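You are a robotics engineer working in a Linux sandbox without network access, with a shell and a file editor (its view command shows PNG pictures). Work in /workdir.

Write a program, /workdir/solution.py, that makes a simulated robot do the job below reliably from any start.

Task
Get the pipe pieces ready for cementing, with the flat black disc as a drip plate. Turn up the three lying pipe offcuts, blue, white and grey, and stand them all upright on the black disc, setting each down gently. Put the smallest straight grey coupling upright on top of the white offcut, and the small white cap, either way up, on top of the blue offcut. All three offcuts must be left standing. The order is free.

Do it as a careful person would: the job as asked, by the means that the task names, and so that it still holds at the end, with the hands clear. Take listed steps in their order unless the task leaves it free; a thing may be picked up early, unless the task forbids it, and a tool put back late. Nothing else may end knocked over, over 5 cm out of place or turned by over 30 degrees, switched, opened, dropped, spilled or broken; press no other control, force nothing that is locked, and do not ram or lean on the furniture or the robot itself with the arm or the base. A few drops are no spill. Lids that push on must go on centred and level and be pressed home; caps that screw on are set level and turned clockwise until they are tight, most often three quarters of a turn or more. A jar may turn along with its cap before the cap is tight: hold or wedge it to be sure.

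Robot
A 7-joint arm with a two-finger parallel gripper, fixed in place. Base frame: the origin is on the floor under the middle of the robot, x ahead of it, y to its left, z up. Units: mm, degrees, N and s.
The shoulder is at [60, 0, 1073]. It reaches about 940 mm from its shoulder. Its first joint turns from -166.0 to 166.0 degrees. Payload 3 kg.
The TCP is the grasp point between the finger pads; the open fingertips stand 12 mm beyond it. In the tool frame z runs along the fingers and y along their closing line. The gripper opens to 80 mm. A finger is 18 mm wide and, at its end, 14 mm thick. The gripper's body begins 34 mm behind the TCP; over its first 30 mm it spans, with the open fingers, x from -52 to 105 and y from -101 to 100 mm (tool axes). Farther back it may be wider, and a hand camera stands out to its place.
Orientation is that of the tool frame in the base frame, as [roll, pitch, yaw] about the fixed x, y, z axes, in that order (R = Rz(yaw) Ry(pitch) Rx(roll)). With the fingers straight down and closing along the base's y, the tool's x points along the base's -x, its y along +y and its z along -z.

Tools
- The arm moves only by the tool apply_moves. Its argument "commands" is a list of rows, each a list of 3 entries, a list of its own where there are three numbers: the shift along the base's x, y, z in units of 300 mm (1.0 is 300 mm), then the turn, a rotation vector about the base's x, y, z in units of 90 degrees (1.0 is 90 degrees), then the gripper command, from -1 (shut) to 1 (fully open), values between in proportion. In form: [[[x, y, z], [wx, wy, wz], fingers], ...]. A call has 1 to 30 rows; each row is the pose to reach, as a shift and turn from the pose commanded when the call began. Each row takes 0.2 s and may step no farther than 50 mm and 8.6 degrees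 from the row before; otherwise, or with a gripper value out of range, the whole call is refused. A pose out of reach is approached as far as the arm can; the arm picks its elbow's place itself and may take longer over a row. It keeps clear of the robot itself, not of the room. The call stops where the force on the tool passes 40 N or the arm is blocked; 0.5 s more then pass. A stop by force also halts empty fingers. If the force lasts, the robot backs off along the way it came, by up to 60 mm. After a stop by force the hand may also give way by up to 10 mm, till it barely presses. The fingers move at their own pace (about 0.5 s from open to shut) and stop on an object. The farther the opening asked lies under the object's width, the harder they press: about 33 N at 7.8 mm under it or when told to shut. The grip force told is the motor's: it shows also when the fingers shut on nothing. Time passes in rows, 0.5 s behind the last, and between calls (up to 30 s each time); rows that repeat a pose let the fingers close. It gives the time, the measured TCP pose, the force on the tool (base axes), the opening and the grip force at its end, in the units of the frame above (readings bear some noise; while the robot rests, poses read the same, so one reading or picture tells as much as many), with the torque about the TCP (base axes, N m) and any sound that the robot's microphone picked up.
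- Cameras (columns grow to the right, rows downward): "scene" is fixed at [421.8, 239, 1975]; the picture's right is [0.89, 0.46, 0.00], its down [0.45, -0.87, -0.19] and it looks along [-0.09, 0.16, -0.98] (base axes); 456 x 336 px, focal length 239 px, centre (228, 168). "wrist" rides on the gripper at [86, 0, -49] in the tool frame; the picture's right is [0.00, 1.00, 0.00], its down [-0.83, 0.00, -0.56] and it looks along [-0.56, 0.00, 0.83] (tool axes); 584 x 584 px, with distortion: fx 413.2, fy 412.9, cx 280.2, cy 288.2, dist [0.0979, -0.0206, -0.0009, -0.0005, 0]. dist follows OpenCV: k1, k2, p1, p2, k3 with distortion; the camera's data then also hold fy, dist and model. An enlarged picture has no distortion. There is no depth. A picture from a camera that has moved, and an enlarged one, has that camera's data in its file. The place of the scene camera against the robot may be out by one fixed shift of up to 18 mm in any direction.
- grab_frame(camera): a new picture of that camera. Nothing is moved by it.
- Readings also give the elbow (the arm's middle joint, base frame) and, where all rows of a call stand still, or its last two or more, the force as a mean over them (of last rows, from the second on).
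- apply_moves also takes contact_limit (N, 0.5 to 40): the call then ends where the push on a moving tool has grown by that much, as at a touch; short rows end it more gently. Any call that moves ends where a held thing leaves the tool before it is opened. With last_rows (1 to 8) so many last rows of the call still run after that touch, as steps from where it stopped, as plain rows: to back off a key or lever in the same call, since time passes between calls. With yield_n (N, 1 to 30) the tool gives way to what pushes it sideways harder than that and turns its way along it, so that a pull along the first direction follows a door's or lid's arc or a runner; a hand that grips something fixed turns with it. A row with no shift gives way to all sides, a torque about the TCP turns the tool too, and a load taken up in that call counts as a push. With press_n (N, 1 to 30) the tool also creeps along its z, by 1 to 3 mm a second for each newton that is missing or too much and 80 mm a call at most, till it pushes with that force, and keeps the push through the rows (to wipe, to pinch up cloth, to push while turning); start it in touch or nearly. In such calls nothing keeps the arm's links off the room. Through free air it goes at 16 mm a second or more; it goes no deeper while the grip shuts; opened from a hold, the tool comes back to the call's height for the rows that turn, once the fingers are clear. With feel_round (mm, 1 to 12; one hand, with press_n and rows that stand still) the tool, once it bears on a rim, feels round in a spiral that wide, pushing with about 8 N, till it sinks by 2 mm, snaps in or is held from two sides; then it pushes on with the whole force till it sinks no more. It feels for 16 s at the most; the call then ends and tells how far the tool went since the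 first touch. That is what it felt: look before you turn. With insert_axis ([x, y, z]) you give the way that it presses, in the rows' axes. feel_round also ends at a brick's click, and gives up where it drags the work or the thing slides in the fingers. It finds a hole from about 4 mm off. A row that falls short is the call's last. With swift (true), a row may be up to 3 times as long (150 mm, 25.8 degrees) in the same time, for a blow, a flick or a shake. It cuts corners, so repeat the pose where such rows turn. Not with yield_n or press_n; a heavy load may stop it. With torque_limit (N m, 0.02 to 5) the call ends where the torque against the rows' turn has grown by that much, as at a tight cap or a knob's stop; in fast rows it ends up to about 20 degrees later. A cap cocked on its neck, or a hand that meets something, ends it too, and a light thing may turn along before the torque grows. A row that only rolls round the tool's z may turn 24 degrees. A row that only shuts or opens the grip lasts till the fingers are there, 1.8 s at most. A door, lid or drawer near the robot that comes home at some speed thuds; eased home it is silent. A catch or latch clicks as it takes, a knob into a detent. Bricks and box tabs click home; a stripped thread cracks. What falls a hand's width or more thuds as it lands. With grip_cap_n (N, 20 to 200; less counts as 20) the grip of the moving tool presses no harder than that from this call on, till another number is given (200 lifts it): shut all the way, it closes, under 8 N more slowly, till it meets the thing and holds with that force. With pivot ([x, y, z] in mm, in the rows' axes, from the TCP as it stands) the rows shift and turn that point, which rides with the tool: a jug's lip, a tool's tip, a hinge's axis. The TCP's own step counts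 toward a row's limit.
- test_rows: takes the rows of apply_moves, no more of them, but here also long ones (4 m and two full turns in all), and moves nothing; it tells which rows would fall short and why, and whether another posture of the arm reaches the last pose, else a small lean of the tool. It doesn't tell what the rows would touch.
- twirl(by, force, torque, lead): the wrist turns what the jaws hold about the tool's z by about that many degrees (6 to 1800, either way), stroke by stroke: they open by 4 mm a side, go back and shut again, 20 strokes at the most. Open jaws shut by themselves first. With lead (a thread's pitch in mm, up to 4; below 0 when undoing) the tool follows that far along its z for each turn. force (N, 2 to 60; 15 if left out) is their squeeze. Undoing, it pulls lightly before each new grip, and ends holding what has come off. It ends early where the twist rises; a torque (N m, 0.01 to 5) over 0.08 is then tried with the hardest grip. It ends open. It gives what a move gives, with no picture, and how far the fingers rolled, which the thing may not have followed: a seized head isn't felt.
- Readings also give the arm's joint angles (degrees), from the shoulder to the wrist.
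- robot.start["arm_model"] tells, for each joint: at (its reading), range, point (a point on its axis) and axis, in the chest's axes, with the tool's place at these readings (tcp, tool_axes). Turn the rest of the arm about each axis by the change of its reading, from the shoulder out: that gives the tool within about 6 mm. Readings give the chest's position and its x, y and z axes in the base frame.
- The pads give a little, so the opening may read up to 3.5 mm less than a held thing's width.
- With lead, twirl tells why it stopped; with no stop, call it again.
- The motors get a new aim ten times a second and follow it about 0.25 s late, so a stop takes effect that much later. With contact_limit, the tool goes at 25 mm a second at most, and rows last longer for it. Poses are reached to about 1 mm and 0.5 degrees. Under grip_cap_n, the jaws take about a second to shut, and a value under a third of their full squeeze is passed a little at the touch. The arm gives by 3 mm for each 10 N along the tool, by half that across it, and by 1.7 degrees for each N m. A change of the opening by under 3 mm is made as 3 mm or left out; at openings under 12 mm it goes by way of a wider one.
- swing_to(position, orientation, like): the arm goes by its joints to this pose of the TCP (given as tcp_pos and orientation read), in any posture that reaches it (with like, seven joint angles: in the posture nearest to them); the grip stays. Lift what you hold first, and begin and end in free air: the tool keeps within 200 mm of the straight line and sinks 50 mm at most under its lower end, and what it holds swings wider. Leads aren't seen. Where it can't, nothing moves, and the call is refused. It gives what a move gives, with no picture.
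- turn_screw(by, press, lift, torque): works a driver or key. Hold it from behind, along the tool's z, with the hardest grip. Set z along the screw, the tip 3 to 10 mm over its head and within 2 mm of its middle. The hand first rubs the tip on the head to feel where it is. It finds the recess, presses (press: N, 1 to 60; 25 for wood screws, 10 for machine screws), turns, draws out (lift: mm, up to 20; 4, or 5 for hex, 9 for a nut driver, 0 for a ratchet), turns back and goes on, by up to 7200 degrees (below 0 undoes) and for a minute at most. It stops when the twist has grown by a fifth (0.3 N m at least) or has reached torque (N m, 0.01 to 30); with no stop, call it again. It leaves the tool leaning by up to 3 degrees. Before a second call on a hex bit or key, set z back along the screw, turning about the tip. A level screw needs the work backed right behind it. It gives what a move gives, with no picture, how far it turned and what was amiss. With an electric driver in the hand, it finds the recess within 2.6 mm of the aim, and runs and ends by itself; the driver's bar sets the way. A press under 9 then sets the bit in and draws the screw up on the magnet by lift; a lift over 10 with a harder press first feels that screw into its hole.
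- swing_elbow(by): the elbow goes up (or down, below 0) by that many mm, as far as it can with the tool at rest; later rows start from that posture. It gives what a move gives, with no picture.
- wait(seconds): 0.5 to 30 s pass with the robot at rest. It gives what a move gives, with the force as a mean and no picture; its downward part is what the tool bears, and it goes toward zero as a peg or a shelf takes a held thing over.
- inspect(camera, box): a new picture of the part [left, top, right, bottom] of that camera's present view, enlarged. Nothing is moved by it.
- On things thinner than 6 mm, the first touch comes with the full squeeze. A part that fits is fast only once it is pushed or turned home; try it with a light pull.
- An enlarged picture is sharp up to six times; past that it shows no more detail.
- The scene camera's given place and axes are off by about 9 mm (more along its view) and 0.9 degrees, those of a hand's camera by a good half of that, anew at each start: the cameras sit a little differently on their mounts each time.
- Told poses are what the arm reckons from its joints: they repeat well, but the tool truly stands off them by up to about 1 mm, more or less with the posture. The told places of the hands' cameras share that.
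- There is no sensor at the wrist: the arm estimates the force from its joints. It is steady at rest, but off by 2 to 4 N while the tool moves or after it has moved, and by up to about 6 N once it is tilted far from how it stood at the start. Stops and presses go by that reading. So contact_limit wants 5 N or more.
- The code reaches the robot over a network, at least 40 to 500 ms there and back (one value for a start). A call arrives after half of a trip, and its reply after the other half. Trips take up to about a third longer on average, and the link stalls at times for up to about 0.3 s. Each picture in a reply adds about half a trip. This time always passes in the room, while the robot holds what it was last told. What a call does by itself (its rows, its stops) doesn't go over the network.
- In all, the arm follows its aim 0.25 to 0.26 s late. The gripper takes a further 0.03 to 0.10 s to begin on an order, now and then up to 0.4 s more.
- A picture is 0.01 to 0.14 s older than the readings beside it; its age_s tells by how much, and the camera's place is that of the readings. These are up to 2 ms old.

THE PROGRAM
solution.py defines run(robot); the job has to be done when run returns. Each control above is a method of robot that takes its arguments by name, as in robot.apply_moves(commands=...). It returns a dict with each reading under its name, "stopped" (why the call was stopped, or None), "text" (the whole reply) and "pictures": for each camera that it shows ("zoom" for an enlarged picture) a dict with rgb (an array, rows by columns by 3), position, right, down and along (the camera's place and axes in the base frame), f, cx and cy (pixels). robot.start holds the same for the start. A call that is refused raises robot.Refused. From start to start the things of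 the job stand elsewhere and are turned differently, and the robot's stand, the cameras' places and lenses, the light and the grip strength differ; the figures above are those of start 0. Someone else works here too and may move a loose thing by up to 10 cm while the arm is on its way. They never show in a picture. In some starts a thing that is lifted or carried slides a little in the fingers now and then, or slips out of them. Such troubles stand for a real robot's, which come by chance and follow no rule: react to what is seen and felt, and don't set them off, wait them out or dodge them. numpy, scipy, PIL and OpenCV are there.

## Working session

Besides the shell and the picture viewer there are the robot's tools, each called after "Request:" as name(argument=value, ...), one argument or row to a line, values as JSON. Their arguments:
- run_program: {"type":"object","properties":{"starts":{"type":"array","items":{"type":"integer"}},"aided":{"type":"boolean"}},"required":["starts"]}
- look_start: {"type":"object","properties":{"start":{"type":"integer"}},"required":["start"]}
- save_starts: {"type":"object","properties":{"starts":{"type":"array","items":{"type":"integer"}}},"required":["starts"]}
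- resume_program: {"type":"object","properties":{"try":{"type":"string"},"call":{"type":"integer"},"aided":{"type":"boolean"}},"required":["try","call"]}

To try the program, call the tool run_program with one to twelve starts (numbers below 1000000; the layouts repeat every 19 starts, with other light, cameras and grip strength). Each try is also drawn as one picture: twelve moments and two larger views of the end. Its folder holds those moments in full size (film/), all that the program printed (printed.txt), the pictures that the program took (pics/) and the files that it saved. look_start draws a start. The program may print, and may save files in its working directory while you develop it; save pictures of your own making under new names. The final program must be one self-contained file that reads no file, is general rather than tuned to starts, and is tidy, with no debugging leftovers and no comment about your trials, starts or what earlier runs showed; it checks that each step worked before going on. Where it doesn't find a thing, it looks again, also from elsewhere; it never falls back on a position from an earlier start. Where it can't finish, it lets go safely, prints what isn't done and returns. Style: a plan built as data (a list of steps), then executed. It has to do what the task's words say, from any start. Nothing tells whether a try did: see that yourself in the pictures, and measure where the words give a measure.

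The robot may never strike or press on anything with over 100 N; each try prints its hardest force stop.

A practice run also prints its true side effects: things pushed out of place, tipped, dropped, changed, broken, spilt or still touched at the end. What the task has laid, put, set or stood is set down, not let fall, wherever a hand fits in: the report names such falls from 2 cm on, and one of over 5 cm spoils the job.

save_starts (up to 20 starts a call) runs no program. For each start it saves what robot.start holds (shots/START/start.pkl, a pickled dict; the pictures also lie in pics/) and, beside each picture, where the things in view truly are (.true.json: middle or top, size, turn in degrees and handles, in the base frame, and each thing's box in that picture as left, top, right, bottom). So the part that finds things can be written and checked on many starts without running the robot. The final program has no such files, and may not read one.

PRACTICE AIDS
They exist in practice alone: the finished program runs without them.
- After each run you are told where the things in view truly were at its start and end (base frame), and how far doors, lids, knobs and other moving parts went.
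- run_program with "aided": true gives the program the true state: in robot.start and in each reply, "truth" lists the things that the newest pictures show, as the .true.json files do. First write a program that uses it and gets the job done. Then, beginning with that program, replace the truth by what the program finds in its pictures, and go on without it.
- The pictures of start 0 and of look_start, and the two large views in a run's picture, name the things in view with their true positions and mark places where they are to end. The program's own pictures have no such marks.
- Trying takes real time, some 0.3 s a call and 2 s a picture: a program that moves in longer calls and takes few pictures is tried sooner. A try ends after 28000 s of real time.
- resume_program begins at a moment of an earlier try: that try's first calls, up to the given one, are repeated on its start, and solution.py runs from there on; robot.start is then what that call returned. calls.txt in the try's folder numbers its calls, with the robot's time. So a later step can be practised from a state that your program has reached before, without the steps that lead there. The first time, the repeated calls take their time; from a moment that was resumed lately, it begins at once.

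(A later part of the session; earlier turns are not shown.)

```bash
cd /workdir; cat dev/p1_*.py dev/p2_*.py
```

```text
"""Stand three pipe offcuts on the black disc, then put a coupling and a cap on two of them.

Units are mm and degrees in the robot's base frame. A hand pose is (x, y, z, azimuth, tilt, roll).
At tilt 0 the fingers point down; a positive tilt swings them toward the azimuth, which brings the
hand camera underneath. The roll is the slope of the fingers' closing line, and mostly 0.
"""
import itertools
from collections import Counter
from contextlib import contextmanager, suppress
from dataclasses import dataclass, replace
from functools import cached_property, partial

import cv2
import numpy as np
from scipy.ndimage import maximum_filter
from scipy.optimize import least_squares
from scipy.signal import fftconvolve
from scipy.spatial.transform import Rotation


# --------------------------------------------------------------------------- the things and the plan

@dataclass(frozen=True)
class Kind:
    """A sort of tube by its outer and inner radius; print may mark its upper end."""
    name: str
    radius: float
    bore: float
    length: float
    colour: str
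    marked: bool = False
    chamfer: float = 0.0                                 # round the closed end, if it has one

    @property
    def short(self):
        return self.length < 3 * self.radius


GREY = Kind("grey offcut", 16.0, 13.5, 80.0, "grey")
WHITE = Kind("white offcut", 16.0, 13.5, 100.0, "white")
BLUE = Kind("blue offcut", 16.0, 13.5, 130.0, "blue")
CAP = Kind("white cap", 17.0, 13.0, 16.0, "white", chamfer=2.0)
COUPLING = Kind("smallest coupling", 14.0, 10.0, 39.0, "grey", marked=True)
MIDDLE_COUPLING = Kind("middle coupling", 16.5, 12.5, 46.0, "grey")
LARGE_COUPLING = Kind("large coupling", 20.0, 16.0, 56.0, "grey")
DISC = Kind("black disc", 80.0, 75.5, 7.0, "white")      # known by its bright rim
KINDS = (DISC, BLUE, WHITE, GREY, CAP, LARGE_COUPLING, MIDDLE_COUPLING, COUPLING)
ELBOW_ARMS = (Kind("large elbow", 20.0, 16.0, 68.0, "grey"), Kind("middle elbow", 16.5, 12.5, 56.0, "grey"),
              Kind("small elbow", 14.0, 10.0, 48.0, "grey"))
PRINT_HEIGHT = 10.0                                      # of the coupling's size mark, over its middle
TOP_DOWN = (CAP, COUPLING, BLUE, WHITE, GREY, DISC)      # the job's things, the uppermost first


@dataclass(frozen=True)
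class Step:
    """Stand `thing` upright on `base`; `spot` is (away from the robot, leftward) from its middle."""
    thing: Kind
    base: Kind
    spot: tuple = (0.0, 0.0)


# Far before near and short before tall, so that the hand never reaches across what stands.
PLAN = [
    Step(GREY, DISC, (30.0, 0.0)),
    Step(WHITE, DISC, (-24.0, 40.0)),
    Step(BLUE, DISC, (-24.0, -40.0)),
    Step(COUPLING, WHITE),
    Step(CAP, BLUE),
]

BENCH_HEIGHT, BENCH_DEPTH = 860.0, 550.0
SHELF_FRONT, LOW_SHELF, HIGH_SHELF = 420.0, 305.0, 333.0    # from the bench's front edge and top
TRAY_INSIDE, TRAY_OUTSIDE = np.array([146.0, 196.0]), np.array([158.0, 208.0])
TRAY_FLOOR, TRAY_RIM = 4.0, 110.0
CAMERA_PLACE = np.array([86.0, 0.0, -49.0])              # in the tool frame
CAMERA_LOOK = np.array([-0.563, 0.0, 0.826])
FULL_OPENING = 80.0
FLAT = 0.95                                              # a lying tube's middle over its radius
UP, STILL = np.array([0.0, 0.0, 1.0]), np.zeros(3)


class Trouble(Exception):
    """A part of a step did not work; the step can be tried anew."""
    weight = 1


class Missing(Trouble):
    """A thing does not show anywhere on the bench."""
    weight = 4


class Knock(Trouble):
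    """Something was met or has fallen, so things near the hand may have been disturbed."""


class Cornered(Trouble):
    """No grip fits a thing, and it could not be got into the open."""


class Unreachable(Trouble):
    """No clear way was found, and nothing has been moved."""


# --------------------------------------------------------------------------- geometry

def unit(v):
    return v / np.maximum(np.linalg.norm(v, axis=-1, keepdims=True), 1e-9)


def heading(angle):
    a = np.radians(angle)
    return np.stack([np.cos(a), np.sin(a), np.zeros_like(a)], -1)


def bearing(v):
    return np.degrees(np.arctan2(v[..., 1], v[..., 0]))


def nearest_turn(angle, to, period=360.0):
    return angle + period * np.round((to - angle) / period)


def apart(a, b):
    """Level distance between two points."""
    return float(np.hypot(a[0] - b[0], a[1] - b[1]))


def posed(place, azimuth, tilt, roll=0.0):
    return np.stack(np.broadcast_arrays(*np.transpose(place), azimuth, tilt, roll), -1)


def tool_axes(poses):
    """Rotation matrices of hand poses."""
    ahead, tilt, roll = heading(poses[..., 3]), np.radians(poses[..., 4:5]), np.radians(poses[..., 5:6])
    up = np.cos(roll) * UP - np.sin(roll) * np.cross(UP, ahead)
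    x = -np.cos(tilt) * ahead - np.sin(tilt) * up
    z = np.sin(tilt) * ahead - np.cos(tilt) * up
    return np.stack([x, np.cross(z, x), z], -1)


def shifted(pose, by):
    return pose + np.concatenate([by, np.zeros_like(by)], -1)


def outside_corner(a, b):
    """Signed distance from a corner, given the signed distances from its two faces."""
    return np.hypot(np.maximum(a, 0), np.maximum(b, 0)) + np.minimum(np.maximum(a, b), 0)


@dataclass(frozen=True)
class Tube:
    """A thing's middle and axis, in the base frame or, while it is held, in the tool frame.

    `way` is 1 if the axis points to the end that belongs on top, -1 if it points away from it, and
    0 if that is not known or makes no odds.
    """
    kind: Kind
    centre: np.ndarray
    axis: np.ndarray
    way: int = 0

    @property
    def upright(self):
        return abs(self.axis[2]) > 0.9

    @property
    def unread(self):
        """Whether it has a right way up that is not known."""
        return self.kind.marked and self.way == 0

    @property
    def top(self):
        return self.centre + self.axis * self.kind.length / 2

    @property
    def foot(self):
        return self.centre - self.axis * self.kind.length / 2

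    def in_tool(self, origin, axes):
        return replace(self, centre=(self.centre - origin) @ axes, axis=self.axis @ axes)

    def in_base(self, origin, axes):
        return replace(self, centre=origin + axes @ self.centre, axis=axes @ self.axis)

    def normals(self, step):
        """Directions across the axis, `step` degrees apart."""
        side = unit(np.cross(self.axis, np.eye(3)[np.abs(self.axis).argmin()]))
        return heading(np.arange(0.0, 360, step))[:, :2] @ [side, np.cross(side, self.axis)]

    def skin(self, margin=0.0):
        """Points all over the outer wall."""
        spine = np.linspace(self.foot, self.top, int(self.kind.length / 15) + 2)
        return (spine[:, None] + (self.kind.radius + margin) * self.normals(30)).reshape(-1, 3)

    def overlaps(self, other):
        return DISC not in (self.kind, other.kind) and self.distance(other.skin(-6.0)).min() < 0

    def distance(self, points):
        offset = points - self.centre
        along = offset @ self.axis
        across = np.sqrt(np.maximum((offset ** 2).sum(-1) - along ** 2, 0))
        return outside_corner(across - self.kind.radius, np.abs(along) - self.kind.length / 2)


def standing(kind, foot):
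    return Tube(kind, foot + UP * kind.length / 2, UP)


@dataclass(frozen=True)
class Bench:
    """`yaw` points from the front edge to the wall; the edge is `front` from the robot's origin.

    The shelf over the bench is the low one from `low_from` leftward, behind the tray.
    """
    yaw: float
    front: float
    top: float = BENCH_HEIGHT
    doubt: float = 0.0
    low_from: float = -np.inf

    def point(self, depth, along, height=0.0):
        depth, along = np.broadcast_arrays(depth, along)
        return ((self.front + depth)[..., None] * heading(self.yaw)
                + along[..., None] * heading(self.yaw + 90) + (self.top + height) * UP)

    def depth(self, points):
        return points @ heading(self.yaw) - self.front

    def along(self, points):
        return points @ heading(self.yaw + 90)

    def distance(self, points):
        """Distance from the wall and the shelf over the bench."""
        depth, height = self.depth(points) + self.doubt, points[..., 2] - self.top
        underside = np.clip(LOW_SHELF + (self.low_from - self.along(points)) / 3, LOW_SHELF, HIGH_SHELF)
        return np.minimum(BENCH_DEPTH - depth, outside_corner(SHELF_FRONT - depth, underside - height))


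@dataclass(frozen=True)
class Tray:
    """`centre` lies on the bench top; `yaw` runs along the short sides."""
    centre: np.ndarray
    yaw: float
    doubt: float = 0.0

    def beyond(self, points, half):
        offset = points - self.centre
        return outside_corner(np.abs(offset @ heading(self.yaw)) - half[0],
                              np.abs(offset @ heading(self.yaw + 90)) - half[1])

    def holds(self, points):
        return self.beyond(points, TRAY_INSIDE) < 0

    def walls_between(self, a, b):
        """Points on each wall that has these two places on different sides."""
        for side in range(4):
            out, along = heading(self.yaw + 90 * side), heading(self.yaw + 90 * side + 90)
            inner, outer, half = TRAY_INSIDE[side % 2], TRAY_OUTSIDE[side % 2], TRAY_OUTSIDE[1 - side % 2]
            if ((a - self.centre) @ out > inner) != ((b - self.centre) @ out > inner):
                grid = itertools.product((inner, outer), np.linspace(-half, half, 15), np.linspace(0, TRAY_RIM, 4))
                yield self.centre + np.array(list(grid)) @ [out, along, UP]

    def distance(self, points):
        height, inside = points[..., 2] - self.centre[2], self.beyond(points, TRAY_INSIDE)
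        walls = outside_corner(np.maximum(-inside, self.beyond(points, TRAY_OUTSIDE)), height - TRAY_RIM)
        return np.minimum(walls, outside_corner(inside, height - TRAY_FLOOR)) - self.doubt


class Room:
    """What has been seen so far."""

    def __init__(self, bench):
        self.bench = bench
        self.tray = None
        self.tubes = {}
        self.doubtful = set()           # things that may not be where `tubes` has them
        self.elbows = []                # as two tubes each
        self.span = (0.0, 0.0)          # the stretch along the bench on which things were seen
        self.warmth = 0.0               # the bench top's colour in this light

    def ground(self, points):
        """Height of the surface that a thing at these places would rest on."""
        z = np.full(points.shape[:-1], self.bench.top)
        if self.tray is not None:
            z = z + TRAY_FLOOR * self.tray.holds(points)
        if DISC in self.tubes:
            off = np.linalg.norm((points - self.tubes[DISC].centre)[..., :2], axis=-1)
            z = z + DISC.length * (off < DISC.radius)
        return z

    def on_bench(self, point):
        """Whether a place is over the bench, which ends just to the left of the tray."""
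        return (0 < self.bench.depth(point) < BENCH_DEPTH - 8
                and self.bench.along(point - self.tray.centre) < TRAY_OUTSIDE[1] + 25)

    def distances(self, points):
        """The points' distances from the bench top, then from each other solid thing."""
        solids = [solid for solid in (self.bench, self.tray, *self.tubes.values(), *self.elbows) if solid is not None]
        return np.array([points[..., 2] - self.bench.top] + [solid.distance(points) for solid in solids])

    def crowding(self, centre):
        """The share of the space round this place that is taken up or walled off; more under the shelf."""
        around = centre + np.arange(25, 130, 15)[:, None, None] * (heading(np.arange(0.0, 360, 6)) + 0.3 * UP)
        barred = (self.tray.holds(around) != self.tray.holds(centre)) | (self.distances(around).min(0) < 5)
        return barred.mean() + max(self.bench.depth(centre) - SHELF_FRONT + 150, 0) / 1000

    def stands_on(self, kind, base):
        if kind not in self.tubes or base not in self.tubes:
            return False
        upper, lower = self.tubes[kind], self.tubes[base]
        leeway = base.bore - kind.radius if base == DISC else 6.0
        return (upper.upright and lower.upright and abs(upper.foot[2] - lower.top[2]) < 4
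                and apart(upper.foot, lower.top) < leeway)

    def borne_by(self, base):
        return [kind for kind in TOP_DOWN if self.stands_on(kind, base)]

    def landed(self, tube):
        """Where a thing that has left the fingers most likely is."""
        ground = np.r_[tube.centre[:2], self.ground(tube.centre)]
        tops = [other.top for kind, other in self.tubes.items()
                if kind != DISC and other.upright and apart(other.top, tube.foot) < 10]
        for foot in tops + [ground]:
            if tube.upright and abs(tube.foot[2] - foot[2]) < 30:
                return replace(standing(tube.kind, foot), way=tube.way)
        return Tube(tube.kind, ground + FLAT * tube.kind.radius * UP, heading(bearing(tube.axis)))

    @contextmanager
    def without(self, *kinds):
        """The room as it will be once these things are lifted."""
        kept = self.tubes
        self.tubes = {kind: tube for kind, tube in kept.items() if kind not in kinds}
        try:
            yield
        finally:
            self.tubes = kept

    def note(self, tube):
        """Take a sighting as certain; it also bears out the offcut that the thing stands on."""
        self.tubes[tube.kind] = tube
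        self.doubtful -= {tube.kind} | {base for base in self.tubes if base != DISC and self.stands_on(tube.kind, base)}


# --------------------------------------------------------------------------- the robot's own shape

def loft(layers, spacing=12.0):
    """Points on the skin of a body whose cross-sections are given as (z, x0, x1, y0, y1)."""
    def steps(a, b, size):
        return np.linspace(a, b, int(np.ceil(size / spacing)) + 1)

    layers = np.array(layers, float)
    cuts = [layers[0]]
    for a, b in zip(layers, layers[1:]):
        cuts += list(steps(a, b, abs(b[0] - a[0]))[1:])
    return np.array([(x, y, z) for i, (z, x0, x1, y0, y1) in enumerate(cuts)
                     for x in steps(x0, x1, x1 - x0) for y in steps(y0, y1, y1 - y0)
                     if i == 0 or x in (x0, x1) or y in (y0, y1)])


def balls(points, radius):
    return np.c_[points, np.full(len(points), radius)]


FINGER = balls(loft([(12, -9, 9, 0, 14), (-8, -9, 9, 0, 15), (-24, -11, 11, 12, 26),
                     (-34, -11, 11, 12, 26)], 9.0), 1.5)
PALM = np.vstack([
    balls(loft([(-34, -18, 18, -94, 94), (-46, -21, 21, -101, 100), (-94, -31, 31, -104, 102),
                (-118, -30, 30, -104, 102)]), 4.0),
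    balls(loft([(-46, -52, -31, -17, 17), (-86, -52, -31, -17, 17)]), 4.0),
    balls(loft([(-47, 94, 96, -21, 21), (-62, 75, 107, -21, 21), (-68, 78, 111, -21, 21),
                (-83, 90, 92, -21, 21)]), 8.0),
    balls(np.linspace((30, 0, -92), (80, 0, -68), 6), 9.0),
    balls(np.linspace((0, 0, -140), (0, 0, -255), 5), 58.0),
    balls(np.array([(0, -65, -135)]), 42.0),
])


LEVER = 300.0                                            # mm that count as much as a radian
< truncated lines 379-408 >
... angle in zip(self.points, self.axes, (joints - self.at).T):
            points.append(turn @ point + shift)
            axes.append(turn @ axis)
            turn = turn @ Rotation.from_rotvec(np.outer(angle, axis), degrees=True).as_matrix()
            shift = points[-1] - turn @ point
        return turn @ self.tcp + shift, turn @ self.tool, np.stack(points, 1), np.stack(axes, 1)

    def step(self, joints, poses, rest=0.0):
        """The least change of the joints toward the poses, and the error before it; `rest` lifts the elbow."""
        tcp, tool, points, axes = self.forward(joints)
        twist = Rotation.from_matrix(tool_axes(poses) @ tool.transpose(0, 2, 1)).as_rotvec()
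        error = np.c_[(poses[:, :3] - tcp) / LEVER, twist][..., None]
        jac = np.concatenate([np.cross(axes, tcp[:, None] - points) / LEVER, axes], 2)
        pull = -rest * np.radians(joints * (0, 0, 1, 0, 0.3, 0, 0))[..., None]
        gram = jac.transpose(0, 2, 1) @ jac + 2e-3 * np.eye(6)
        change = np.degrees(pull + jac @ np.linalg.solve(gram, error - jac.transpose(0, 2, 1) @ pull))
        return np.clip(change[..., 0], -25, 25), np.linalg.norm(error[..., 0], axis=1)

    def solve(self, poses):
        """Per pose: whether it is reached with the elbow on top, and the joint angles."""
        facing = bearing(poses[:, :3] - 200 * tool_axes(poses)[:, :, 2] - self.shoulder)
        joints = np.tile([0.0, 15, 0, 115, 0, 50, 0], (len(poses), 1))
        joints[:, 0], joints[:, 6] = facing, facing - poses[:, 3]
        joints[:, 5] -= poses[:, 4] * np.cos(np.radians(joints[:, 6]))
        low, high = self.range[:, 0] + (5, 5, 5, 21, 10, 0, 8), self.range[:, 1] - (5, 5, 5, self.fold, 10, 4, 8)
        low[5] = LEAST_BEND
        for rest in np.r_[np.full(14, 0.5), np.zeros(6)]:
            change, error = self.step(joints, poses, rest)
            joints = np.clip(joints + change, low, high)
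        return error < 0.006, joints

    def track(self, joints, poses):
        """The joint angles that the real arm goes through, as it follows these poses with the least turning."""
        trail = [joints[None]]
        for pose in np.repeat(poses[:, None], 2, axis=0):
            trail.append(trail[-1] + self.step(trail[-1], pose)[0])
        return np.vstack(trail)

    def links(self, joints):
        """Points along the wrist and the forearm."""
        _, _, points, axes = self.forward(joints)
        wrist, across, forearm = points[:, 5], axes[:, 5], axes[:, 4]
        return np.stack([wrist, wrist + 70 * across, wrist - 70 * across, wrist - 110 * forearm,
                         wrist - 220 * forearm, points[:, 3]], 1)


# --------------------------------------------------------------------------- planning of moves

LINK_RADIUS = 68.0
TRAVEL_MARGIN, HEADROOM = 14.0, 42.0                     # from things, and over the bench top
HOVER = 65.0


def stretch(a, b, mm, degrees):
    """How many steps of the given size lie between two poses."""
    return max(np.linalg.norm((b - a)[:3]) / mm, np.linalg.norm((b - a)[3:]) / degrees)


def sampled(path, mm=12.0, degrees=5.0):
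    legs = [np.linspace(a, b, int(stretch(a, b, mm, degrees)) + 2)[1:] for a, b in zip(path, path[1:])]
    return np.vstack([path[0]] + legs)


def ranked(cost):
    """Indices of the finite costs, the lowest first."""
    return np.argsort(cost)[:np.isfinite(cost).sum()]


class Planner:
    """Finds poses and paths that keep the hand, its load and the arm off the room."""

    def __init__(self, arm, room):
        self.arm, self.room = arm, room
        self.random = np.random.default_rng(0)

    def gaps(self, poses, shape):
        """The hand's distance from each solid thing (rows) at each pose (columns)."""
        points = poses[:, None, :3] + shape[:, :3] @ tool_axes(poses).transpose(0, 2, 1)
        return (self.room.distances(points) - shape[:, 3]).min(2)

    def gap(self, poses, shape):
        return self.gaps(poses, shape).min(0)

    def strain(self, poses):
        """How awkward each pose is for the arm; infinite where it is out of reach or in the way."""
        reached, joints = self.arm.solve(poses)
        clear = self.room.distances(self.arm.links(joints)).min((0, 2)) > LINK_RADIUS
        to_limit = np.minimum(joints - self.arm.range[:, 0], self.arm.range[:, 1] - joints)
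        cost = (np.maximum(0, 1 - to_limit / 35) ** 2).sum(1) + (joints[:, 2] / 45) ** 2 + (joints[:, 4] / 90) ** 2
        return np.where(reached & clear, cost + np.maximum(0, 1 - joints[:, 5] / 30) ** 2, np.inf)

    def rate(self, outer, inner, shape):
        """Cost of going straight between each outer and inner pose; infinite where that fails."""
        cost = self.strain(inner) if len(inner) else np.zeros(0)
        for part in np.linspace(0, 1, 6):
            alive = np.flatnonzero(np.isfinite(cost))
            if not len(alive):
                break
            poses = inner[alive] + part * (outer - inner)[alive]
            gaps = self.gaps(poses, shape)
            cost[alive] += np.where(gaps.min(0) > 0, (np.clip(1 - gaps / 15, 0, 1) ** 2).sum(0), np.inf)
            if part == 1:
                cost[alive] = (cost[alive] + self.strain(poses)) / 2
        return cost

    def hover(self, poses, distance=HOVER):
        """Where the hand closes in from: overhead or, under the shelf, drawn back along its fingers."""
        under = self.room.bench.depth(poses[..., :3]) > SHELF_FRONT
        return shifted(poses, distance * np.where(under[..., None], -tool_axes(poses)[..., 2], UP))

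    def azimuths(self, point, step=15.0):
        """The hand's azimuths that the last joint may allow at this place."""
        return bearing(point - self.arm.shoulder) + np.arange(-135.0, 225.0, step)

    def passable(self, path, shape):
        """Whether a path keeps its distance; next to its ends it may be as close as they are."""
        poses = sampled(path)
        ends = self.gaps(poses[[0, -1]], shape)
        margins = np.r_[HEADROOM, np.full(len(ends) - 1, TRAVEL_MARGIN)][:, None]
        moved = np.r_[0, np.cumsum(np.linalg.norm(np.diff(poses, axis=0) * (1, 1, 1, 2, 2, 2), axis=1))]
        allowed = [np.minimum(end[:, None], margins) - 1.0 + margins * np.maximum(way - 60, 0) / 70
                   for end, way in zip(ends.T, (moved, moved[-1] - moved))]
        need = np.minimum(margins, np.minimum(*allowed))
        for part in (slice(2, None, 4), slice(None)):
            if np.any(self.gaps(poses[part], shape) < need[:, part]):
                return False
        return bool(np.isfinite(self.strain(poses[2:-1:2])).all()) if len(poses) > 3 else True

    def suits_arm(self, joints, path):
        """Whether the arm, setting out with these joint angles, keeps its wrist bent and off the room."""
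        trail = self.arm.track(joints, sampled(path, 25.0, 6.0))
        beyond = np.maximum(self.arm.range[:, 0] - trail, trail - self.arm.range[:, 1])
        return (beyond.max() < 1 and trail[:, 5].min() > min(LEAST_BEND / 2, joints[5] - 2)
                and self.room.distances(self.arm.links(trail)).min() > LINK_RADIUS - 12)

    def routes(self, start, joints, goals, shape):
        """Clear paths to one goal after another, the low and direct ones first and the awkward ones last."""
        awkward = []
        for goal in goals[self.gap(goals, shape) > 0][:8]:
            for path in itertools.islice(filter(partial(self.passable, shape=shape), self.route_ideas(start, goal)), 6):
                if self.suits_arm(joints, path):
                    yield path
                else:
                    awkward.append(path)
        yield from awkward

    def route_ideas(self, start, goal):
        back = -heading(self.room.bench.yaw)
        yield [start, goal]
        for height, retreat in sorted(itertools.product((15, 35, 60, 90, 130, 180), (0, 70, 150)),
                                      key=lambda pair: pair[0] + 0.8 * pair[1]):
            ends = []
            for pose in (start, goal):
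                drawn = shifted(pose, back * np.clip(self.room.bench.depth(pose[:3]) - 150, 0, retreat))
                ends.append([pose, drawn, shifted(drawn, height * UP)])
            yield ends[0] + ends[1][::-1]
            level = max(start[2], goal[2]) + height - 15
            ends[0][2], ends[1][2] = (np.r_[end[2][:2], level, end[2][3:]] for end in ends)
            yield ends[0] + ends[1][::-1]
        for _ in range(300):
            ends = []
            for pose in (start, goal):
                away = self.random.uniform(0, 120) * unit(self.random.normal(size=3) + 1.5 * UP + back)
                ends.append(shifted(pose, away * (1, 1, away[2] > 0)))
            middle = (ends[0] + ends[1]) / 2 + self.random.normal(size=6) * (70, 70, 0, 25, 15, 0)
            middle[2] += self.random.uniform(0, 200)
            yield [start, ends[0], middle, ends[1], goal]

    def viewpoints(self, target, distance, slant, azimuth, shape, sides=(0.0,)):
        """Poses from which the hand camera sees the target about as asked, the best first.

        `sides` tells how far to the left or right of the picture's middle the target may show.
        """
        choices = np.array(list(itertools.product(self.azimuths(target), (-62, -48, -34, -22, -10, 2, 14),
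                                                  (0.8, 1.0, 1.25), sides)))
        poses = posed(STILL, choices[:, 0], choices[:, 1])
        axes = tool_axes(poses)
        look = unit(axes @ CAMERA_LOOK + choices[:, 3:] * axes[..., 1])
        poses[:, :3] = target - distance * choices[:, 2:3] * look - axes @ CAMERA_PLACE
        cost = (((np.degrees(np.arccos(-look[:, 2])) - slant) / 22) ** 2 + np.abs(poses[:, 3] - azimuth) / 60
                + 4 * np.abs(choices[:, 2] - 1))
        gaps = self.gaps(poses, shape)
        clear = (gaps[0] > HEADROOM) & (gaps.min(0) > 22)
        if not clear.any():
            return poses[clear]
        sight_lines = target - look[clear, None] * np.arange(35.0, 0.8 * distance, 6)[:, None]
        hidden = self.room.distances(sight_lines).min((0, 2)) < 8
        return poses[clear][ranked(cost[clear] + 3 * hidden + self.strain(poses[clear]))]


# --------------------------------------------------------------------------- planning of grips

@dataclass(frozen=True)
class Grip:
    """`lean` is the hand's tilt once the thing is upright, `depth` the pads' distance from its top.

    A grip `askew` takes a lying thing at any angle, which only serves to get it out of a tight place.
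    """
    lean: float
    depth: float
    opening: float
    askew: bool = False


def fingertips(tilt):
    """How far the fingers reach below the TCP at this tilt, with a little to spare."""
    return 2.5 - (FINGER[:, :3] @ tool_axes(posed(STILL, 0, tilt))[2]).min()


def grips(kind, leans):
    """The grips with these leans, first with room to spare and then in ever tighter forms."""
    for spare, part in ((14.0, 1.0), (9.0, 0.7), (8.0, 0.1)):
        for lean in leans:
            depth = min(part * min(20.0, kind.length / 3.5), kind.length - fingertips(lean))
            yield Grip(lean, depth, 2 * kind.radius + spare)


def release_opening(kind):
    return 2 * kind.radius + 13.0


def pick_poses(tube, grip, azimuths):
    """Hand poses that take the tube in this grip."""
    if tube.upright:
        tilt, ups = grip.lean, np.tile(UP, (len(azimuths), 1))
    else:
        side = 1.0 if grip.lean > 0 else -1.0
        tilt = grip.lean - 90 * side
        if not grip.askew:
            turns = bearing(tube.axis) + np.arange(-540.0, 541.0, 180.0)
            azimuths = turns[(turns >= azimuths[0]) & (turns <= azimuths[-1])]
            if abs(grip.lean) <= 60:                        # to be stood up, so the right way up
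                azimuths = azimuths[side * tube.way * (heading(azimuths) @ tube.axis) >= 0]
        ups = side * heading(azimuths)
    places = tube.centre + ups * (tube.kind.length / 2 - grip.depth)
    ground = tube.centre[2] - (tube.kind.length / 2 if tube.upright else tube.kind.radius * FLAT)
    places[:, 2] = np.maximum(places[:, 2], ground + fingertips(tilt))
    if tube.upright and tube.way < 0:                       # to be laid down, so short of its axis
        places -= 4.5 * np.sign(tilt) * heading(azimuths)
    return posed(places, azimuths, tilt)


def rake_poses(tube, pull, middle_azimuth, opening, on_top):
    """Hand poses with the fingertips behind the thing, or on top of it, to draw it toward `pull`.

    Of open fingers only the trailing one is used. That, a tilt or a roll keeps the palm off a wall.
    """
    turn, tilt, roll, depth = np.array(list(itertools.product(
        (90.0, -90.0) if opening else np.arange(0.0, 360, 45), np.arange(-40.0, 41, 10),
        (0.0, 8.0, 14.0, 19.0) if opening else (0.0, -20.0, 20.0, -38.0, 38.0),
        (0.0,) if on_top else (18.0, 10.0, 5.0)))).T
    side = np.where(turn < 0, -1, 1)
    poses = posed(STILL, nearest_turn(pull + turn, middle_azimuth), tilt, side * roll)
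    axes, way, skin = tool_axes(poses), heading(pull), tube.skin() - tube.centre
    finger = FINGER[:, :3] + (0, opening / 2, 0)
    points = finger if opening else np.vstack([finger, finger * (1, -1, 1)])
    points = points * np.c_[side ** 2, side, side ** 2][:, None] @ axes.transpose(0, 2, 1)
    lowest = points[..., 2].min(1)
    low = points[..., 2] < (lowest + 1.5 * depth + 3)[:, None]
    tips = (points * low[..., None]).sum(1) / low.sum(1)[:, None]
    if not on_top:
        tips += np.outer(np.where(low, points @ way, -np.inf).max(1) - tips @ way + (skin @ -way).max() + 3, way)
    tips[:, 2] = lowest + depth - skin[:, 2].max()
    poses[:, :3] = tube.centre - tips
    return poses[on_top | (axes[..., 2] @ way > -0.45)]     # a finger that leans over the thing would pin it


def as_held(tube, grip, origin, axes):
    """The tube in the tool frame, its axis pointing to the end that is to be on top."""
    held = tube.in_tool(origin, axes)
    if grip.askew:
        return held
    up = tool_axes(posed(STILL, 0, grip.lean))[2]
    flip = 1 if held.axis @ up > 0 else -1
    return Tube(tube.kind, held.centre * (1, 0, 1), flip * unit(held.axis * (1, 0, 1)), flip * tube.way)


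def place_poses(held, centres, azimuths, upright=True):
    """Hand poses that bring the held thing's middle to these places, standing or lying."""
    tilt = np.degrees(np.arctan2(-held.axis[0], -held.axis[2]))
    if not upright:
        tilt -= 90 * np.sign(tilt)
    poses = posed(centres, azimuths, tilt)
    poses[:, :3] -= tool_axes(poses) @ held.centre
    return poses


def standoff(poses):
    """Where the hand waits before setting down, and goes afterwards: drawn back if it leans."""
    back = -45 * np.sign(poses[..., 4:5]) * heading(poses[..., 3]) + 16 * UP
    away = np.where(np.abs(poses[..., 4:5]) > 25, back, 50 * UP)
    return np.concatenate([poses[..., :3] + away, poses[..., 3:]], -1)
```

```bash
cd /workdir; sed -n 1,70p dev/p2_plan.py; sed -n 335,343p dev/p1_base.py
```

```text
# --------------------------------------------------------------------------- the robot's own shape

def loft(layers, spacing=12.0):
    """Points on the skin of a body whose cross-sections are given as (z, x0, x1, y0, y1)."""
    def steps(a, b, size):
        return np.linspace(a, b, int(np.ceil(size / spacing)) + 1)

    layers = np.array(layers, float)
    cuts = [layers[0]]
    for a, b in zip(layers, layers[1:]):
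        cuts += list(steps(a, b, abs(b[0] - a[0]))[1:])
    return np.array([(x, y, z) for i, (z, x0, x1, y0, y1) in enumerate(cuts)
                     for x in steps(x0, x1, x1 - x0) for y in steps(y0, y1, y1 - y0)
                     if i == 0 or x in (x0, x1) or y in (y0, y1)])


def balls(points, radius):
    return np.c_[points, np.full(len(points), radius)]


FINGER = balls(loft([(12, -9, 9, 0, 14), (-8, -9, 9, 0, 15), (-24, -11, 11, 12, 26),
                     (-34, -11, 11, 12, 26)], 9.0), 1.5)
PALM = np.vstack([
    balls(loft([(-34, -18, 18, -94, 94), (-46, -21, 21, -101, 100), (-94, -31, 31, -104, 102),
                (-118, -30, 30, -104, 102)]), 4.0),
    balls(loft([(-46, -52, -31, -17, 17), (-86, -52, -31, -17, 17)]), 4.0),
    balls(loft([(-47, 94, 96, -21, 21), (-62, 75, 107, -21, 21), (-68, 78, 111, -21, 21),
                (-83, 90, 92, -21, 21)]), 8.0),
    balls(np.linspace((30, 0, -92), (80, 0, -68), 6), 9.0),
    balls(np.linspace((0, 0, -140), (0, 0, -255), 5), 58.0),
    balls(np.array([(0, -65, -135)]), 42.0),
])


LEVER = 300.0                                            # mm that count as much as a radian
LEAST_BEND = 8.0                                         # of the wrist, which may flip as it goes through straight
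EASY_FOLD, FULL_FOLD = 14.0, 4.0                         # what the elbow keeps from its end


def hand_shape(opening, held=None):
    """The hand, with what it holds, as balls (x, y, z, radius with a margin) in the tool frame."""
    finger = FINGER + (0, opening / 2, 0, 0)
    parts = [PALM, finger, finger * (1, -1, 1, 1)]
    if held is not None:
        parts.append(balls(held.skin(), 0.0))
    return np.vstack(parts)


class Arm:
    """The arm's kinematics, to tell beforehand what it reaches and where its wrist will be."""

    def __init__(self, start):
        model, chest = start["arm_model"], np.array(start["chest axes"])
        self.at, self.range = np.array(model["at"]), np.array(model["range"])
        self.points = np.array(model["point"]) @ chest + start["chest position"]
        self.axes = np.array(model["axis"]) @ chest
        self.tcp = np.array(model["tcp"]) @ chest + start["chest position"]
        self.tool = (np.array(model["tool_axes"]) @ chest).T
        self.shoulder = self.points[1]
        self.fold = EASY_FOLD

    def forward(self, joints):
        turn, shift = np.tile(np.eye(3), (len(joints), 1, 1)), np.zeros((len(joints), 3))
        points, axes = [], []
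        for point, axis, angle in zip(self.points, self.axes, (joints - self.at).T):
            points.append(turn @ point + shift)
            axes.append(turn @ axis)
            turn = turn @ Rotation.from_rotvec(np.outer(angle, axis), degrees=True).as_matrix()
            shift = points[-1] - turn @ point
        return turn @ self.tcp + shift, turn @ self.tool, np.stack(points, 1), np.stack(axes, 1)
        finally:
            self.tubes = kept

    def note(self, tube):
        """Take a sighting as certain; it also bears out the offcut that the thing stands on."""
        self.tubes[tube.kind] = tube
        self.doubtful -= {tube.kind} | {base for base in self.tubes if base != DISC and self.stands_on(tube.kind, base)}
```

```bash
cd /workdir; cat dev/p7_job.py
```

```text
# --------------------------------------------------------------------------- doing the job

MOST_MISHAPS = 12                                        # for any one thing
ELBOW_ROOM = 220.0                                       # things this close may bar the way to another

# Leans for taking a thing, in groups; the most wished first.
TO_TURN_UP = (42, 46, 38, 52, 58), (-60,)
ONTO_DISC = (35, 45, 20), (-35,)
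OUT_OF_TRAY = (-15, 8, 0), (-30, -38), (16, 25, 35)
ONTO_OFFCUT = (-38, -30, -45), (-15, 8, 0), (16, 25, 35)
TO_LAY_DOWN = ((46, -58, 39),)
TO_SHIFT_STANDING = ((8, 0, 16, -15, -25, 25, -35, 35, -45),)
TO_SHIFT_LYING = ((90, 75, 62, -75, 50, -60),)


class Job(Scout):
    """Works through a plan, always from what the room is seen to be like."""

    def __init__(self, robot, plan):
        super().__init__(robot)
        self.plan = plan
        self.mishaps = Counter()
        self.failed_poses = []
        self.blank_readings = 0
        self.sought = None              # a thing that others are being put aside for

    # ---- choosing how to take a thing and where to put it

    def places_on_base(self, step):
        """Where the thing's middle may go, and a cost for each place; the cheapest first."""
        base, rise = self.room.tubes[step.base], UP * step.thing.length / 2
        if step.base != DISC:
            return (base.top + rise)[None], np.zeros(1)
        ahead = bearing(base.centre - self.planner.arm.shoulder)
        wished = {other.thing: base.top + other.spot[0] * heading(ahead) + other.spot[1] * heading(ahead + 90)
                  for other in self.plan if other.base == DISC and not self.is_done(other)}
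        feet = np.vstack([wished.pop(step.thing)] + [base.top + out * heading(ahead + np.arange(0.0, 360, 600 / out))
                                                     for out in (15, 30, 48)])
        free = self.free_around(feet + 12 * UP, step.thing, DISC)
        cost = np.linalg.norm(feet - feet[0], axis=1) / 12 + np.maximum(48 - free, 0) / 2
        for spot in wished.values():
            cost += np.maximum(64 - np.linalg.norm(feet - spot, axis=1), 0) / 4
        best = ranked(np.where(free > 30, cost, np.inf))
        return feet[best] + rise, cost[best]

    def places_on_bench(self, tube, upright):
        """Free places on the bench near the thing, to put it down and take it anew."""
        room = self.room
        feet = room.bench.point(np.arange(110.0, 300, 45)[:, None], np.arange(*room.span, 40)).reshape(-1, 3)
        free = self.free_around(feet + 3 * UP, tube.kind) - (0 if upright else tube.kind.length / 2)
        reach = np.linalg.norm((feet - self.planner.arm.shoulder)[:, :2], axis=1)
        cost = (np.linalg.norm((feet - tube.centre)[:, :2], axis=1) / 200 + np.abs(reach - 600) / 200
                + np.maximum(120 - free, 0) / 15)
        best = ranked(np.where(free > 45, cost, np.inf))[:12]
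        return feet[best] + UP * (tube.kind.length / 2 if upright else tube.kind.radius * FLAT), cost[best]

    def free_around(self, points, *ignored):
        """Distance from the points to the tray and to the other things."""
        free = [tube.distance(points) for kind, tube in self.room.tubes.items() if kind not in ignored]
        return np.min(free + [self.room.tray.beyond(points, TRAY_OUTSIDE)], axis=0)

    def failures(self, poses):
        """How often a pose like each of these has been tried in vain."""
        return np.array([sum(stretch(pose, failed, 15, 15) < 1 for failed in self.failed_poses) for pose in poses])

    def discouragement(self, poses):
        """A cost for having failed in such a pose, which after a second time rules it out."""
        failures = self.failures(poses)
        return np.where(failures < 2, failures, np.inf)

    def ways_to_place(self, held, places, upright, slack=0.0):
        """(middle, azimuth) pairs for setting the held thing down, the best first."""
        places, shape = list(zip(*places)), hand_shape(release_opening(held.kind)) - (0, 0, 0, slack)
        for first in range(0, len(places), 8):
            centres, azimuths, costs = map(np.array, zip(*[
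                (centre, azimuth, cost) for centre, cost in places[first:first + 8]
                for azimuth in self.planner.azimuths(centre)]))
            poses = place_poses(held, centres, azimuths, upright)
            costs = costs + self.planner.rate(standoff(poses), poses, shape) + self.failures(poses)
            if np.isfinite(costs).any():
                return [(centres[i], azimuths[i]) for i in ranked(costs)]
        return []

    def ways_to_pick(self, tube, grip):
        """Poses for taking the thing in this grip, the best first."""
        poses = pick_poses(tube, grip, self.planner.azimuths(tube.centre, 7.5))
        cost = self.planner.rate(self.planner.hover(poses), poses, hand_shape(grip.opening))
        cost += self.discouragement(poses) + np.abs(poses[:, 3] - self.hand.pose[3]) / 1000
        return poses[ranked(cost)]

    def choose_grip(self, kind, step=None):
        """A grip and poses that take the thing to its base or, failing that, aside; None if there are none."""
        room, tube = self.room, self.room.tubes[kind]
        if room.borne_by(kind):
            return None
        options = []                                        # leans, places and whether it ends upright
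        if tube.upright and tube.way < 0:
            options.append((TO_LAY_DOWN, self.places_on_bench(tube, False), False))
        elif tube.unread:                                   # all its sides show once it stands free
            options.append((TO_SHIFT_STANDING if tube.upright else TO_TURN_UP, self.places_on_bench(tube, True), True))
        elif step is not None and self.is_ready(step.base):
            leans = (TO_TURN_UP if not tube.upright else ONTO_DISC if step.base == DISC
                     else OUT_OF_TRAY if room.tray.holds(tube.centre) else ONTO_OFFCUT)
            options.append((leans, self.places_on_base(step), True))
        options.append((TO_SHIFT_STANDING if tube.upright else TO_SHIFT_LYING,
                        self.places_on_bench(tube, tube.upright), tube.upright))
        for leans, places, upright in options:
            for grip in (grip for group in leans for grip in grips(kind, group)):
                poses = self.ways_to_pick(tube, grip)
                with room.without(kind):
                    if len(poses) and self.ways_to_place(as_held(tube, grip, poses[0, :3], tool_axes(poses[0])),
                                                         places, upright):
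                        return grip, poses
        return self.choose_askew_grip(tube)

    def choose_askew_grip(self, tube):
        """A grip and poses that get a short, lying thing out of where no square grip fits; None if there are none."""
        if not tube.upright and tube.kind.short:
            for short, opening, lean in itertools.product((0.0, 8.0, 16.0), (42.0, 50.0, 58.0), TO_SHIFT_LYING[0]):
                grip = Grip(lean, tube.kind.length / 2 - short, opening, askew=True)
                poses = self.ways_to_pick(tube, grip)
                if len(poses):
                    return grip, poses
        return None

    def choose_blocker(self, kind, spared):
        """The thing to put aside first so that this one can be taken; None if that would not help."""
        room = self.room
        gaps = {other: apart(tube.centre, room.tubes[kind].centre) for other, tube in room.tubes.items()
                if other in TOP_DOWN and other not in (kind, DISC, *spared)}
        near = [other for other in sorted(gaps, key=gaps.get) if gaps[other] < ELBOW_ROOM]
        with room.without(*near):
            if not near or self.choose_grip(kind) is None:
                return None
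        for other in near:
            with room.without(other, *room.borne_by(other)):
                if self.choose_grip(kind) is not None:
                    return other
        return near[0]

    def strokes(self, tube):
        """Free strokes along the ground that give the thing more room, the best first."""
        room, skin = self.room, tube.skin()
        first, step = (room.tray.yaw, 9) if tube.upright else (bearing(tube.axis), 30 if tube.kind.short else 90)
        strokes = np.vstack([length * heading(first + np.arange(0.0, 360, step)) for length in (26.0, 42.0, 60.0)])
        brink, cost = min(10.0, room.bench.depth(skin).min() - 5), np.full(len(strokes), np.inf)
        with room.without(DISC):
            for i, stroke in enumerate(strokes):
                swept = skin[skin[:, 2] > tube.centre[2]] + np.linspace(STILL, stroke, 8)[1:, None]
                gain = room.crowding(tube.centre) - room.crowding(tube.centre + stroke)
                if gain > 0.01 and room.distances(swept).min() > 1.5 and room.bench.depth(skin + stroke).min() > brink:
                    cost[i] = np.linalg.norm(stroke) / 1500 - gain
        return strokes[ranked(cost)]

    def choose_rake(self, tube):
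        """Poses to begin in, a stroke, whether the fingers go on top for want of room behind, and their opening."""
        planner = self.planner
        with self.room.without(tube.kind):
            for on_top, stroke, opening in itertools.product((False, True), self.strokes(tube), (FULL_OPENING, 0.0)):
                shape = hand_shape(opening)
                poses = rake_poses(tube, bearing(stroke), planner.azimuths(tube.centre).mean(), opening, on_top)
                for way in (STILL, stroke):
                    poses = poses[planner.gap(shifted(poses, way), shape[::9]) > 0]
                cost = sum(planner.rate(ends, poses, shape) for ends in (planner.hover(poses), shifted(poses, stroke)))
                cost += np.abs(poses[:, 4:]).sum(1) / 60 + self.discouragement(poses)
                if np.isfinite(cost).any():
                    return poses[ranked(cost)], stroke + 3 * unit(stroke), on_top, opening
        raise Cornered(f"found no way to take the {tube.kind.name}")

    # ---- picking and placing

    def take(self, kind, step=None, spared=()):
        """Pick the thing up. If there is no way to it, put aside what bars it, or get it into the open."""
        for _ in range(6):
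            if choice := self.choose_grip(kind, step):
                self.pick(kind, *choice)
                if choice[0].askew:
                    self.let_go()
                return
            if blocker := self.choose_blocker(kind, spared):
                self.sought = self.sought or kind
                spared += (blocker,)
                self.find(blocker)
                self.take(blocker, None, spared + (kind,))
                if self.hand.held is not None:
                    self.put_aside()
            else:
                self.rake(kind)
            self.find(kind)
        raise Cornered(f"the {kind.name} is still out of the fingers' reach")

    def rake(self, kind):
        """Draw the thing with a fingertip to where there is more room round it."""
        hand, room = self.hand, self.room
        poses, stroke, on_top, opening = self.choose_rake(room.tubes[kind])
        self.failed_poses.append(poses[0])
        hand.set_fingers(opening)
        hovers = self.planner.hover(poses)
        pose = poses[(hovers == self.approach(kind, hovers)).all(1).argmax()]
        if hand.feel_toward(shifted(pose, 5 * on_top * UP), 6, 2.5):
            raise Knock(f"the hand met something over the {kind.name}")
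        if on_top:
            hand.feel_toward(shifted(pose, -6 * UP), 5, 0.6)
            pose = shifted(hand.pose, -1.0 * UP)
        if hand.feel_toward(shifted(pose, stroke), 9, 2.5):
            raise Knock(f"the {kind.name} met something as it was drawn")
        room.tubes[kind] = replace(room.tubes[kind], centre=room.tubes[kind].centre + stroke)
        self.failed_poses.pop()
        back = shifted(hand.pose, 4 * UP if on_top else -2 * unit(stroke))
        hand.follow([hand.pose, back, shifted(back, (self.planner.hover(pose) - pose)[:3])], 0.5)

    def pick(self, kind, grip, poses):
        hand, room = self.hand, self.room
        self.failed_poses.append(poses[0])
        hand.set_fingers(grip.opening)
        hover = self.approach(kind, self.planner.hover(poses))
        tube = room.tubes[kind]
        poses = pick_poses(tube, grip, hover[3] + np.array([-20.0, 0.0, 20.0]))
        pose = poses[np.abs(poses[:, 3] - hover[3]).argmin()]
        hand.settle_at(self.planner.hover(pose, 0.7 * HOVER))
        if not hand.feel_toward(pose, 10, 5.0):
            hand.settle_at(pose)
        elif hand.pose[2] < pose[2] + 8:                    # the fingertips are on the ground already
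            hand.settle_at(shifted(hand.pose, 2 * UP))
        else:
            raise Knock(f"the fingers met something over the {kind.name}")
        held = as_held(tube, grip, hand.origin, hand.axes)
        hand.set_fingers(0.0)
        if not -4.2 < hand.width - 2 * kind.radius < (kind.length if grip.askew else 4.2):
            hand.set_fingers(grip.opening)
            raise Knock(f"the fingers did not close on the {kind.name}")
        hand.held = held
        del room.tubes[kind]
        self.failed_poses.pop()
        hand.follow([hand.pose, self.planner.hover(pose, 25.0)], 0.6)

    def measure_load(self):
        """See how the held thing sits now; the pads keep it centred along their closing line."""
        fit = fit_load(self.hand.picture(), self.hand.held)
        if fit.support > 0.4:
            leeway = np.array([np.inf, 2.0, np.inf])
            self.hand.held = replace(fit.tube, centre=np.clip(fit.tube.centre, -leeway, leeway))

    def set_down(self, places, upright, base=None):
        """Carry the held thing to one of the places, lower it till it touches, and let go."""
        hand, room, kind = self.hand, self.room, self.hand.held.kind
        self.measure_load()
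        ways = self.ways_to_place(hand.held, places, upright) or self.ways_to_place(hand.held, places, upright, 2.5)
        if not ways:
            raise Unreachable(f"found no place for the {kind.name}")
        goals = standoff(place_poses(hand.held, *map(np.array, zip(*ways)), upright))
        if base is None:
            goal, shift = self.travel(goals), STILL
        else:
            before = room.tubes[base]
            goal = self.approach(base, goals)
            shift = room.tubes[base].centre - before.centre
        centre, azimuth = ways[np.abs(goals - goal).sum(1).argmin()]
        centre = centre + shift
        self.failed_poses.append(place_poses(hand.held, [centre], [azimuth], upright)[0])
        for _ in range(2):
            self.measure_load()
            (pose,) = place_poses(hand.held, [centre], [azimuth], upright)
            if self.planner.gap(pose[None], hand_shape(release_opening(kind)))[0] < -3.5:
                raise Trouble(f"the {kind.name} has slid too far in the fingers")
            above = shifted(pose, 13 * UP)
            if above[2] > hand.pose[2] + 3:                 # it has slid down, so rise before going across
                hand.settle_at(shifted(hand.pose, (above - hand.pose)[2] * UP))
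            hand.settle_at(above)
        if not hand.feel_toward(shifted(pose, -10 * UP), 5, 0.8):
            hand.follow([hand.pose, shifted(pose, 25 * UP)], 0.5)
            raise Knock(f"the {kind.name} met nothing to stand on")
        placed = Tube(kind, centre, UP if upright else heading(bearing(hand.load[0].axis)), hand.held.way)
        room.tubes[kind], hand.held = placed, None
        self.failed_poses.pop()
        room.doubtful.add(kind)
        hand.set_fingers(release_opening(kind))
        hand.follow([hand.pose, standoff(hand.pose)], 0.5)
        if self.sight(hand.picture(), placed, 5, strict=True):
            room.note(placed)

    def put_aside(self):
        """Set the held thing on the bench: standing if it is held about upright or is to be read, else lying."""
        (tube,) = self.hand.load
        steep = tube.unread or (abs(tube.axis[2]) > (0.3 if tube.kind.short else 0.7) and tube.way >= 0)
        for upright in (steep, not steep):
            with suppress(Unreachable):
                return self.set_down(self.places_on_bench(tube, upright), upright)
        self.let_go()
        raise Knock(f"the {tube.kind.name} had to be put down askew")

    def let_go(self):
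        """Lower the held thing, however it sits in the fingers, till it touches the bench, and leave it."""
        hand, room, kind = self.hand, self.room, self.hand.held.kind
        centres, costs = self.places_on_bench(hand.load[0], False)
        turns = np.array([0.0, -50.0, 50.0])
        azimuths = np.tile(hand.pose[3] + turns, len(centres))
        poses = posed(np.repeat(centres, len(turns), axis=0) + 90 * UP, azimuths, *hand.pose[4:])
        poses[:, :3] -= tool_axes(poses) @ hand.held.centre
        with suppress(Unreachable):
            self.travel(poses[ranked((costs[:, None] + np.abs(turns) / 50).ravel() + self.planner.strain(poses))])
        while hand.pose[2] > room.bench.top and not hand.feel_toward(shifted(hand.pose, -40 * UP), 6, 2.0):
            pass
        room.tubes[kind], hand.held = room.landed(hand.load[0]), None
        room.doubtful.add(kind)
        hand.set_fingers(hand.width + 13)
        hand.follow([hand.pose, standoff(hand.pose)], 0.5)

    # ---- working through the plan

    def is_done(self, step):
        return (self.room.stands_on(step.thing, step.base) and self.is_ready(step.base)
                and (not step.thing.marked or self.room.tubes[step.thing].way > 0))

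    def is_ready(self, base):
        return all(self.is_done(step) for step in self.plan if step.thing == base)

    def next_step(self):
        """The first step that is open, can be tried and has not been given up; a sought thing's comes first."""
        steps = [step for step in self.plan if not self.is_done(step) and self.mishaps[step.thing] < MOST_MISHAPS]
        sought = [step for step in steps if step.thing == self.sought]
        return next(iter(sought + [step for step in steps if self.is_ready(step.base)]), None)

    def do(self, step):
        hand, room = self.hand, self.room
        if step.base not in room.tubes:
            self.find(step.base)
        if hand.held is None:
            self.find(step.thing)
            if room.tubes[step.thing].unread:
                self.read_way_up(step.thing)
                self.blank_readings += room.tubes[step.thing].unread
            if room.tubes[step.thing].unread and self.blank_readings > 3:
                print(f"The print on the {step.thing.name} does not show, so its way up is a guess.")
                room.tubes[step.thing] = replace(room.tubes[step.thing], way=1)
            if self.is_done(step):
                return
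            self.take(step.thing, step)
        if hand.held is None:                               # it was only got into the open
            return
        if self.is_ready(step.base) and hand.held.way >= 0 and not hand.held.unread:
            with suppress(Unreachable):
                return self.set_down(self.places_on_base(step), True, step.base)
        self.mishaps[step.thing] += 1
        self.put_aside()

    def recover(self, trouble):
        """After a mishap: back away, and doubt whatever may have been knocked."""
        hand, room = self.hand, self.room
        if hand.dropped is not None:
            room.tubes[hand.dropped.kind] = room.landed(hand.dropped)
            room.doubtful.add(hand.dropped.kind)
            hand.dropped = None
        if isinstance(trouble, Cornered):                   # folded tighter, the arm has more ways near its base
            self.planner.arm.fold = FULL_FOLD
        if isinstance(trouble, Knock):
            room.doubtful |= {kind for kind, tube in room.tubes.items()
                              if kind in TOP_DOWN and apart(tube.centre, hand.origin) < 150}
        if self.planner.gap(hand.pose[None], hand.shape)[0] < 20:
            ways_out = [[hand.pose, away] for away in (shifted(hand.pose, 50 * UP), standoff(hand.pose))]
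            with suppress(Trouble):
                hand.follow(max(ways_out, key=lambda path: self.planner.gap(sampled(path)[1:], hand.shape).min()), 0.5)

    def attempt(self, subject, action, *arguments):
        """Run one piece of work; a mishap is told, counted against its subject and recovered from."""
        try:
            action(*arguments)
            return True
        except Trouble as trouble:
            print(f"Trying again: {trouble}.")
            self.mishaps[subject] += trouble.weight
            self.recover(trouble)
            return False

    def work(self):
        hand, room = self.hand, self.room
        if not any(self.attempt(None, self.survey) for _ in range(4)):
            return
        reviewed = False
        for _ in range(MOST_MISHAPS * 12):
            step = self.next_step()
            in_doubt = [kind for kind in TOP_DOWN if kind in room.doubtful and self.mishaps[kind] < MOST_MISHAPS
                        and (step is None or kind != step.thing)]
            if in_doubt:
                self.attempt(in_doubt[0], self.find, in_doubt[0])
            elif hand.held is not None and (step is None or step.thing != hand.held.kind or self.flipped):
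                self.attempt(hand.held.kind, self.put_aside)
            elif step is not None:
                if self.attempt(step.thing, self.do, step):
                    self.sought = None
                reviewed = False
            elif not reviewed:
                room.doubtful |= set(TOP_DOWN)
                reviewed = True
            else:
                return


def run(robot):
    job = Job(robot, PLAN)
    try:
        job.work()
    except Exception as error:                              # whatever it was, leave the room safe
        print(f"Stopped early: {error!r}.")
    if job.hand.held is not None:
        with suppress(Trouble):
            job.let_go()
    for step in PLAN:
        if not job.is_done(step) or step.thing in job.room.doubtful:
            print(f"Not done: the {step.thing.name} is not seen standing on the {step.base.name}.")
```

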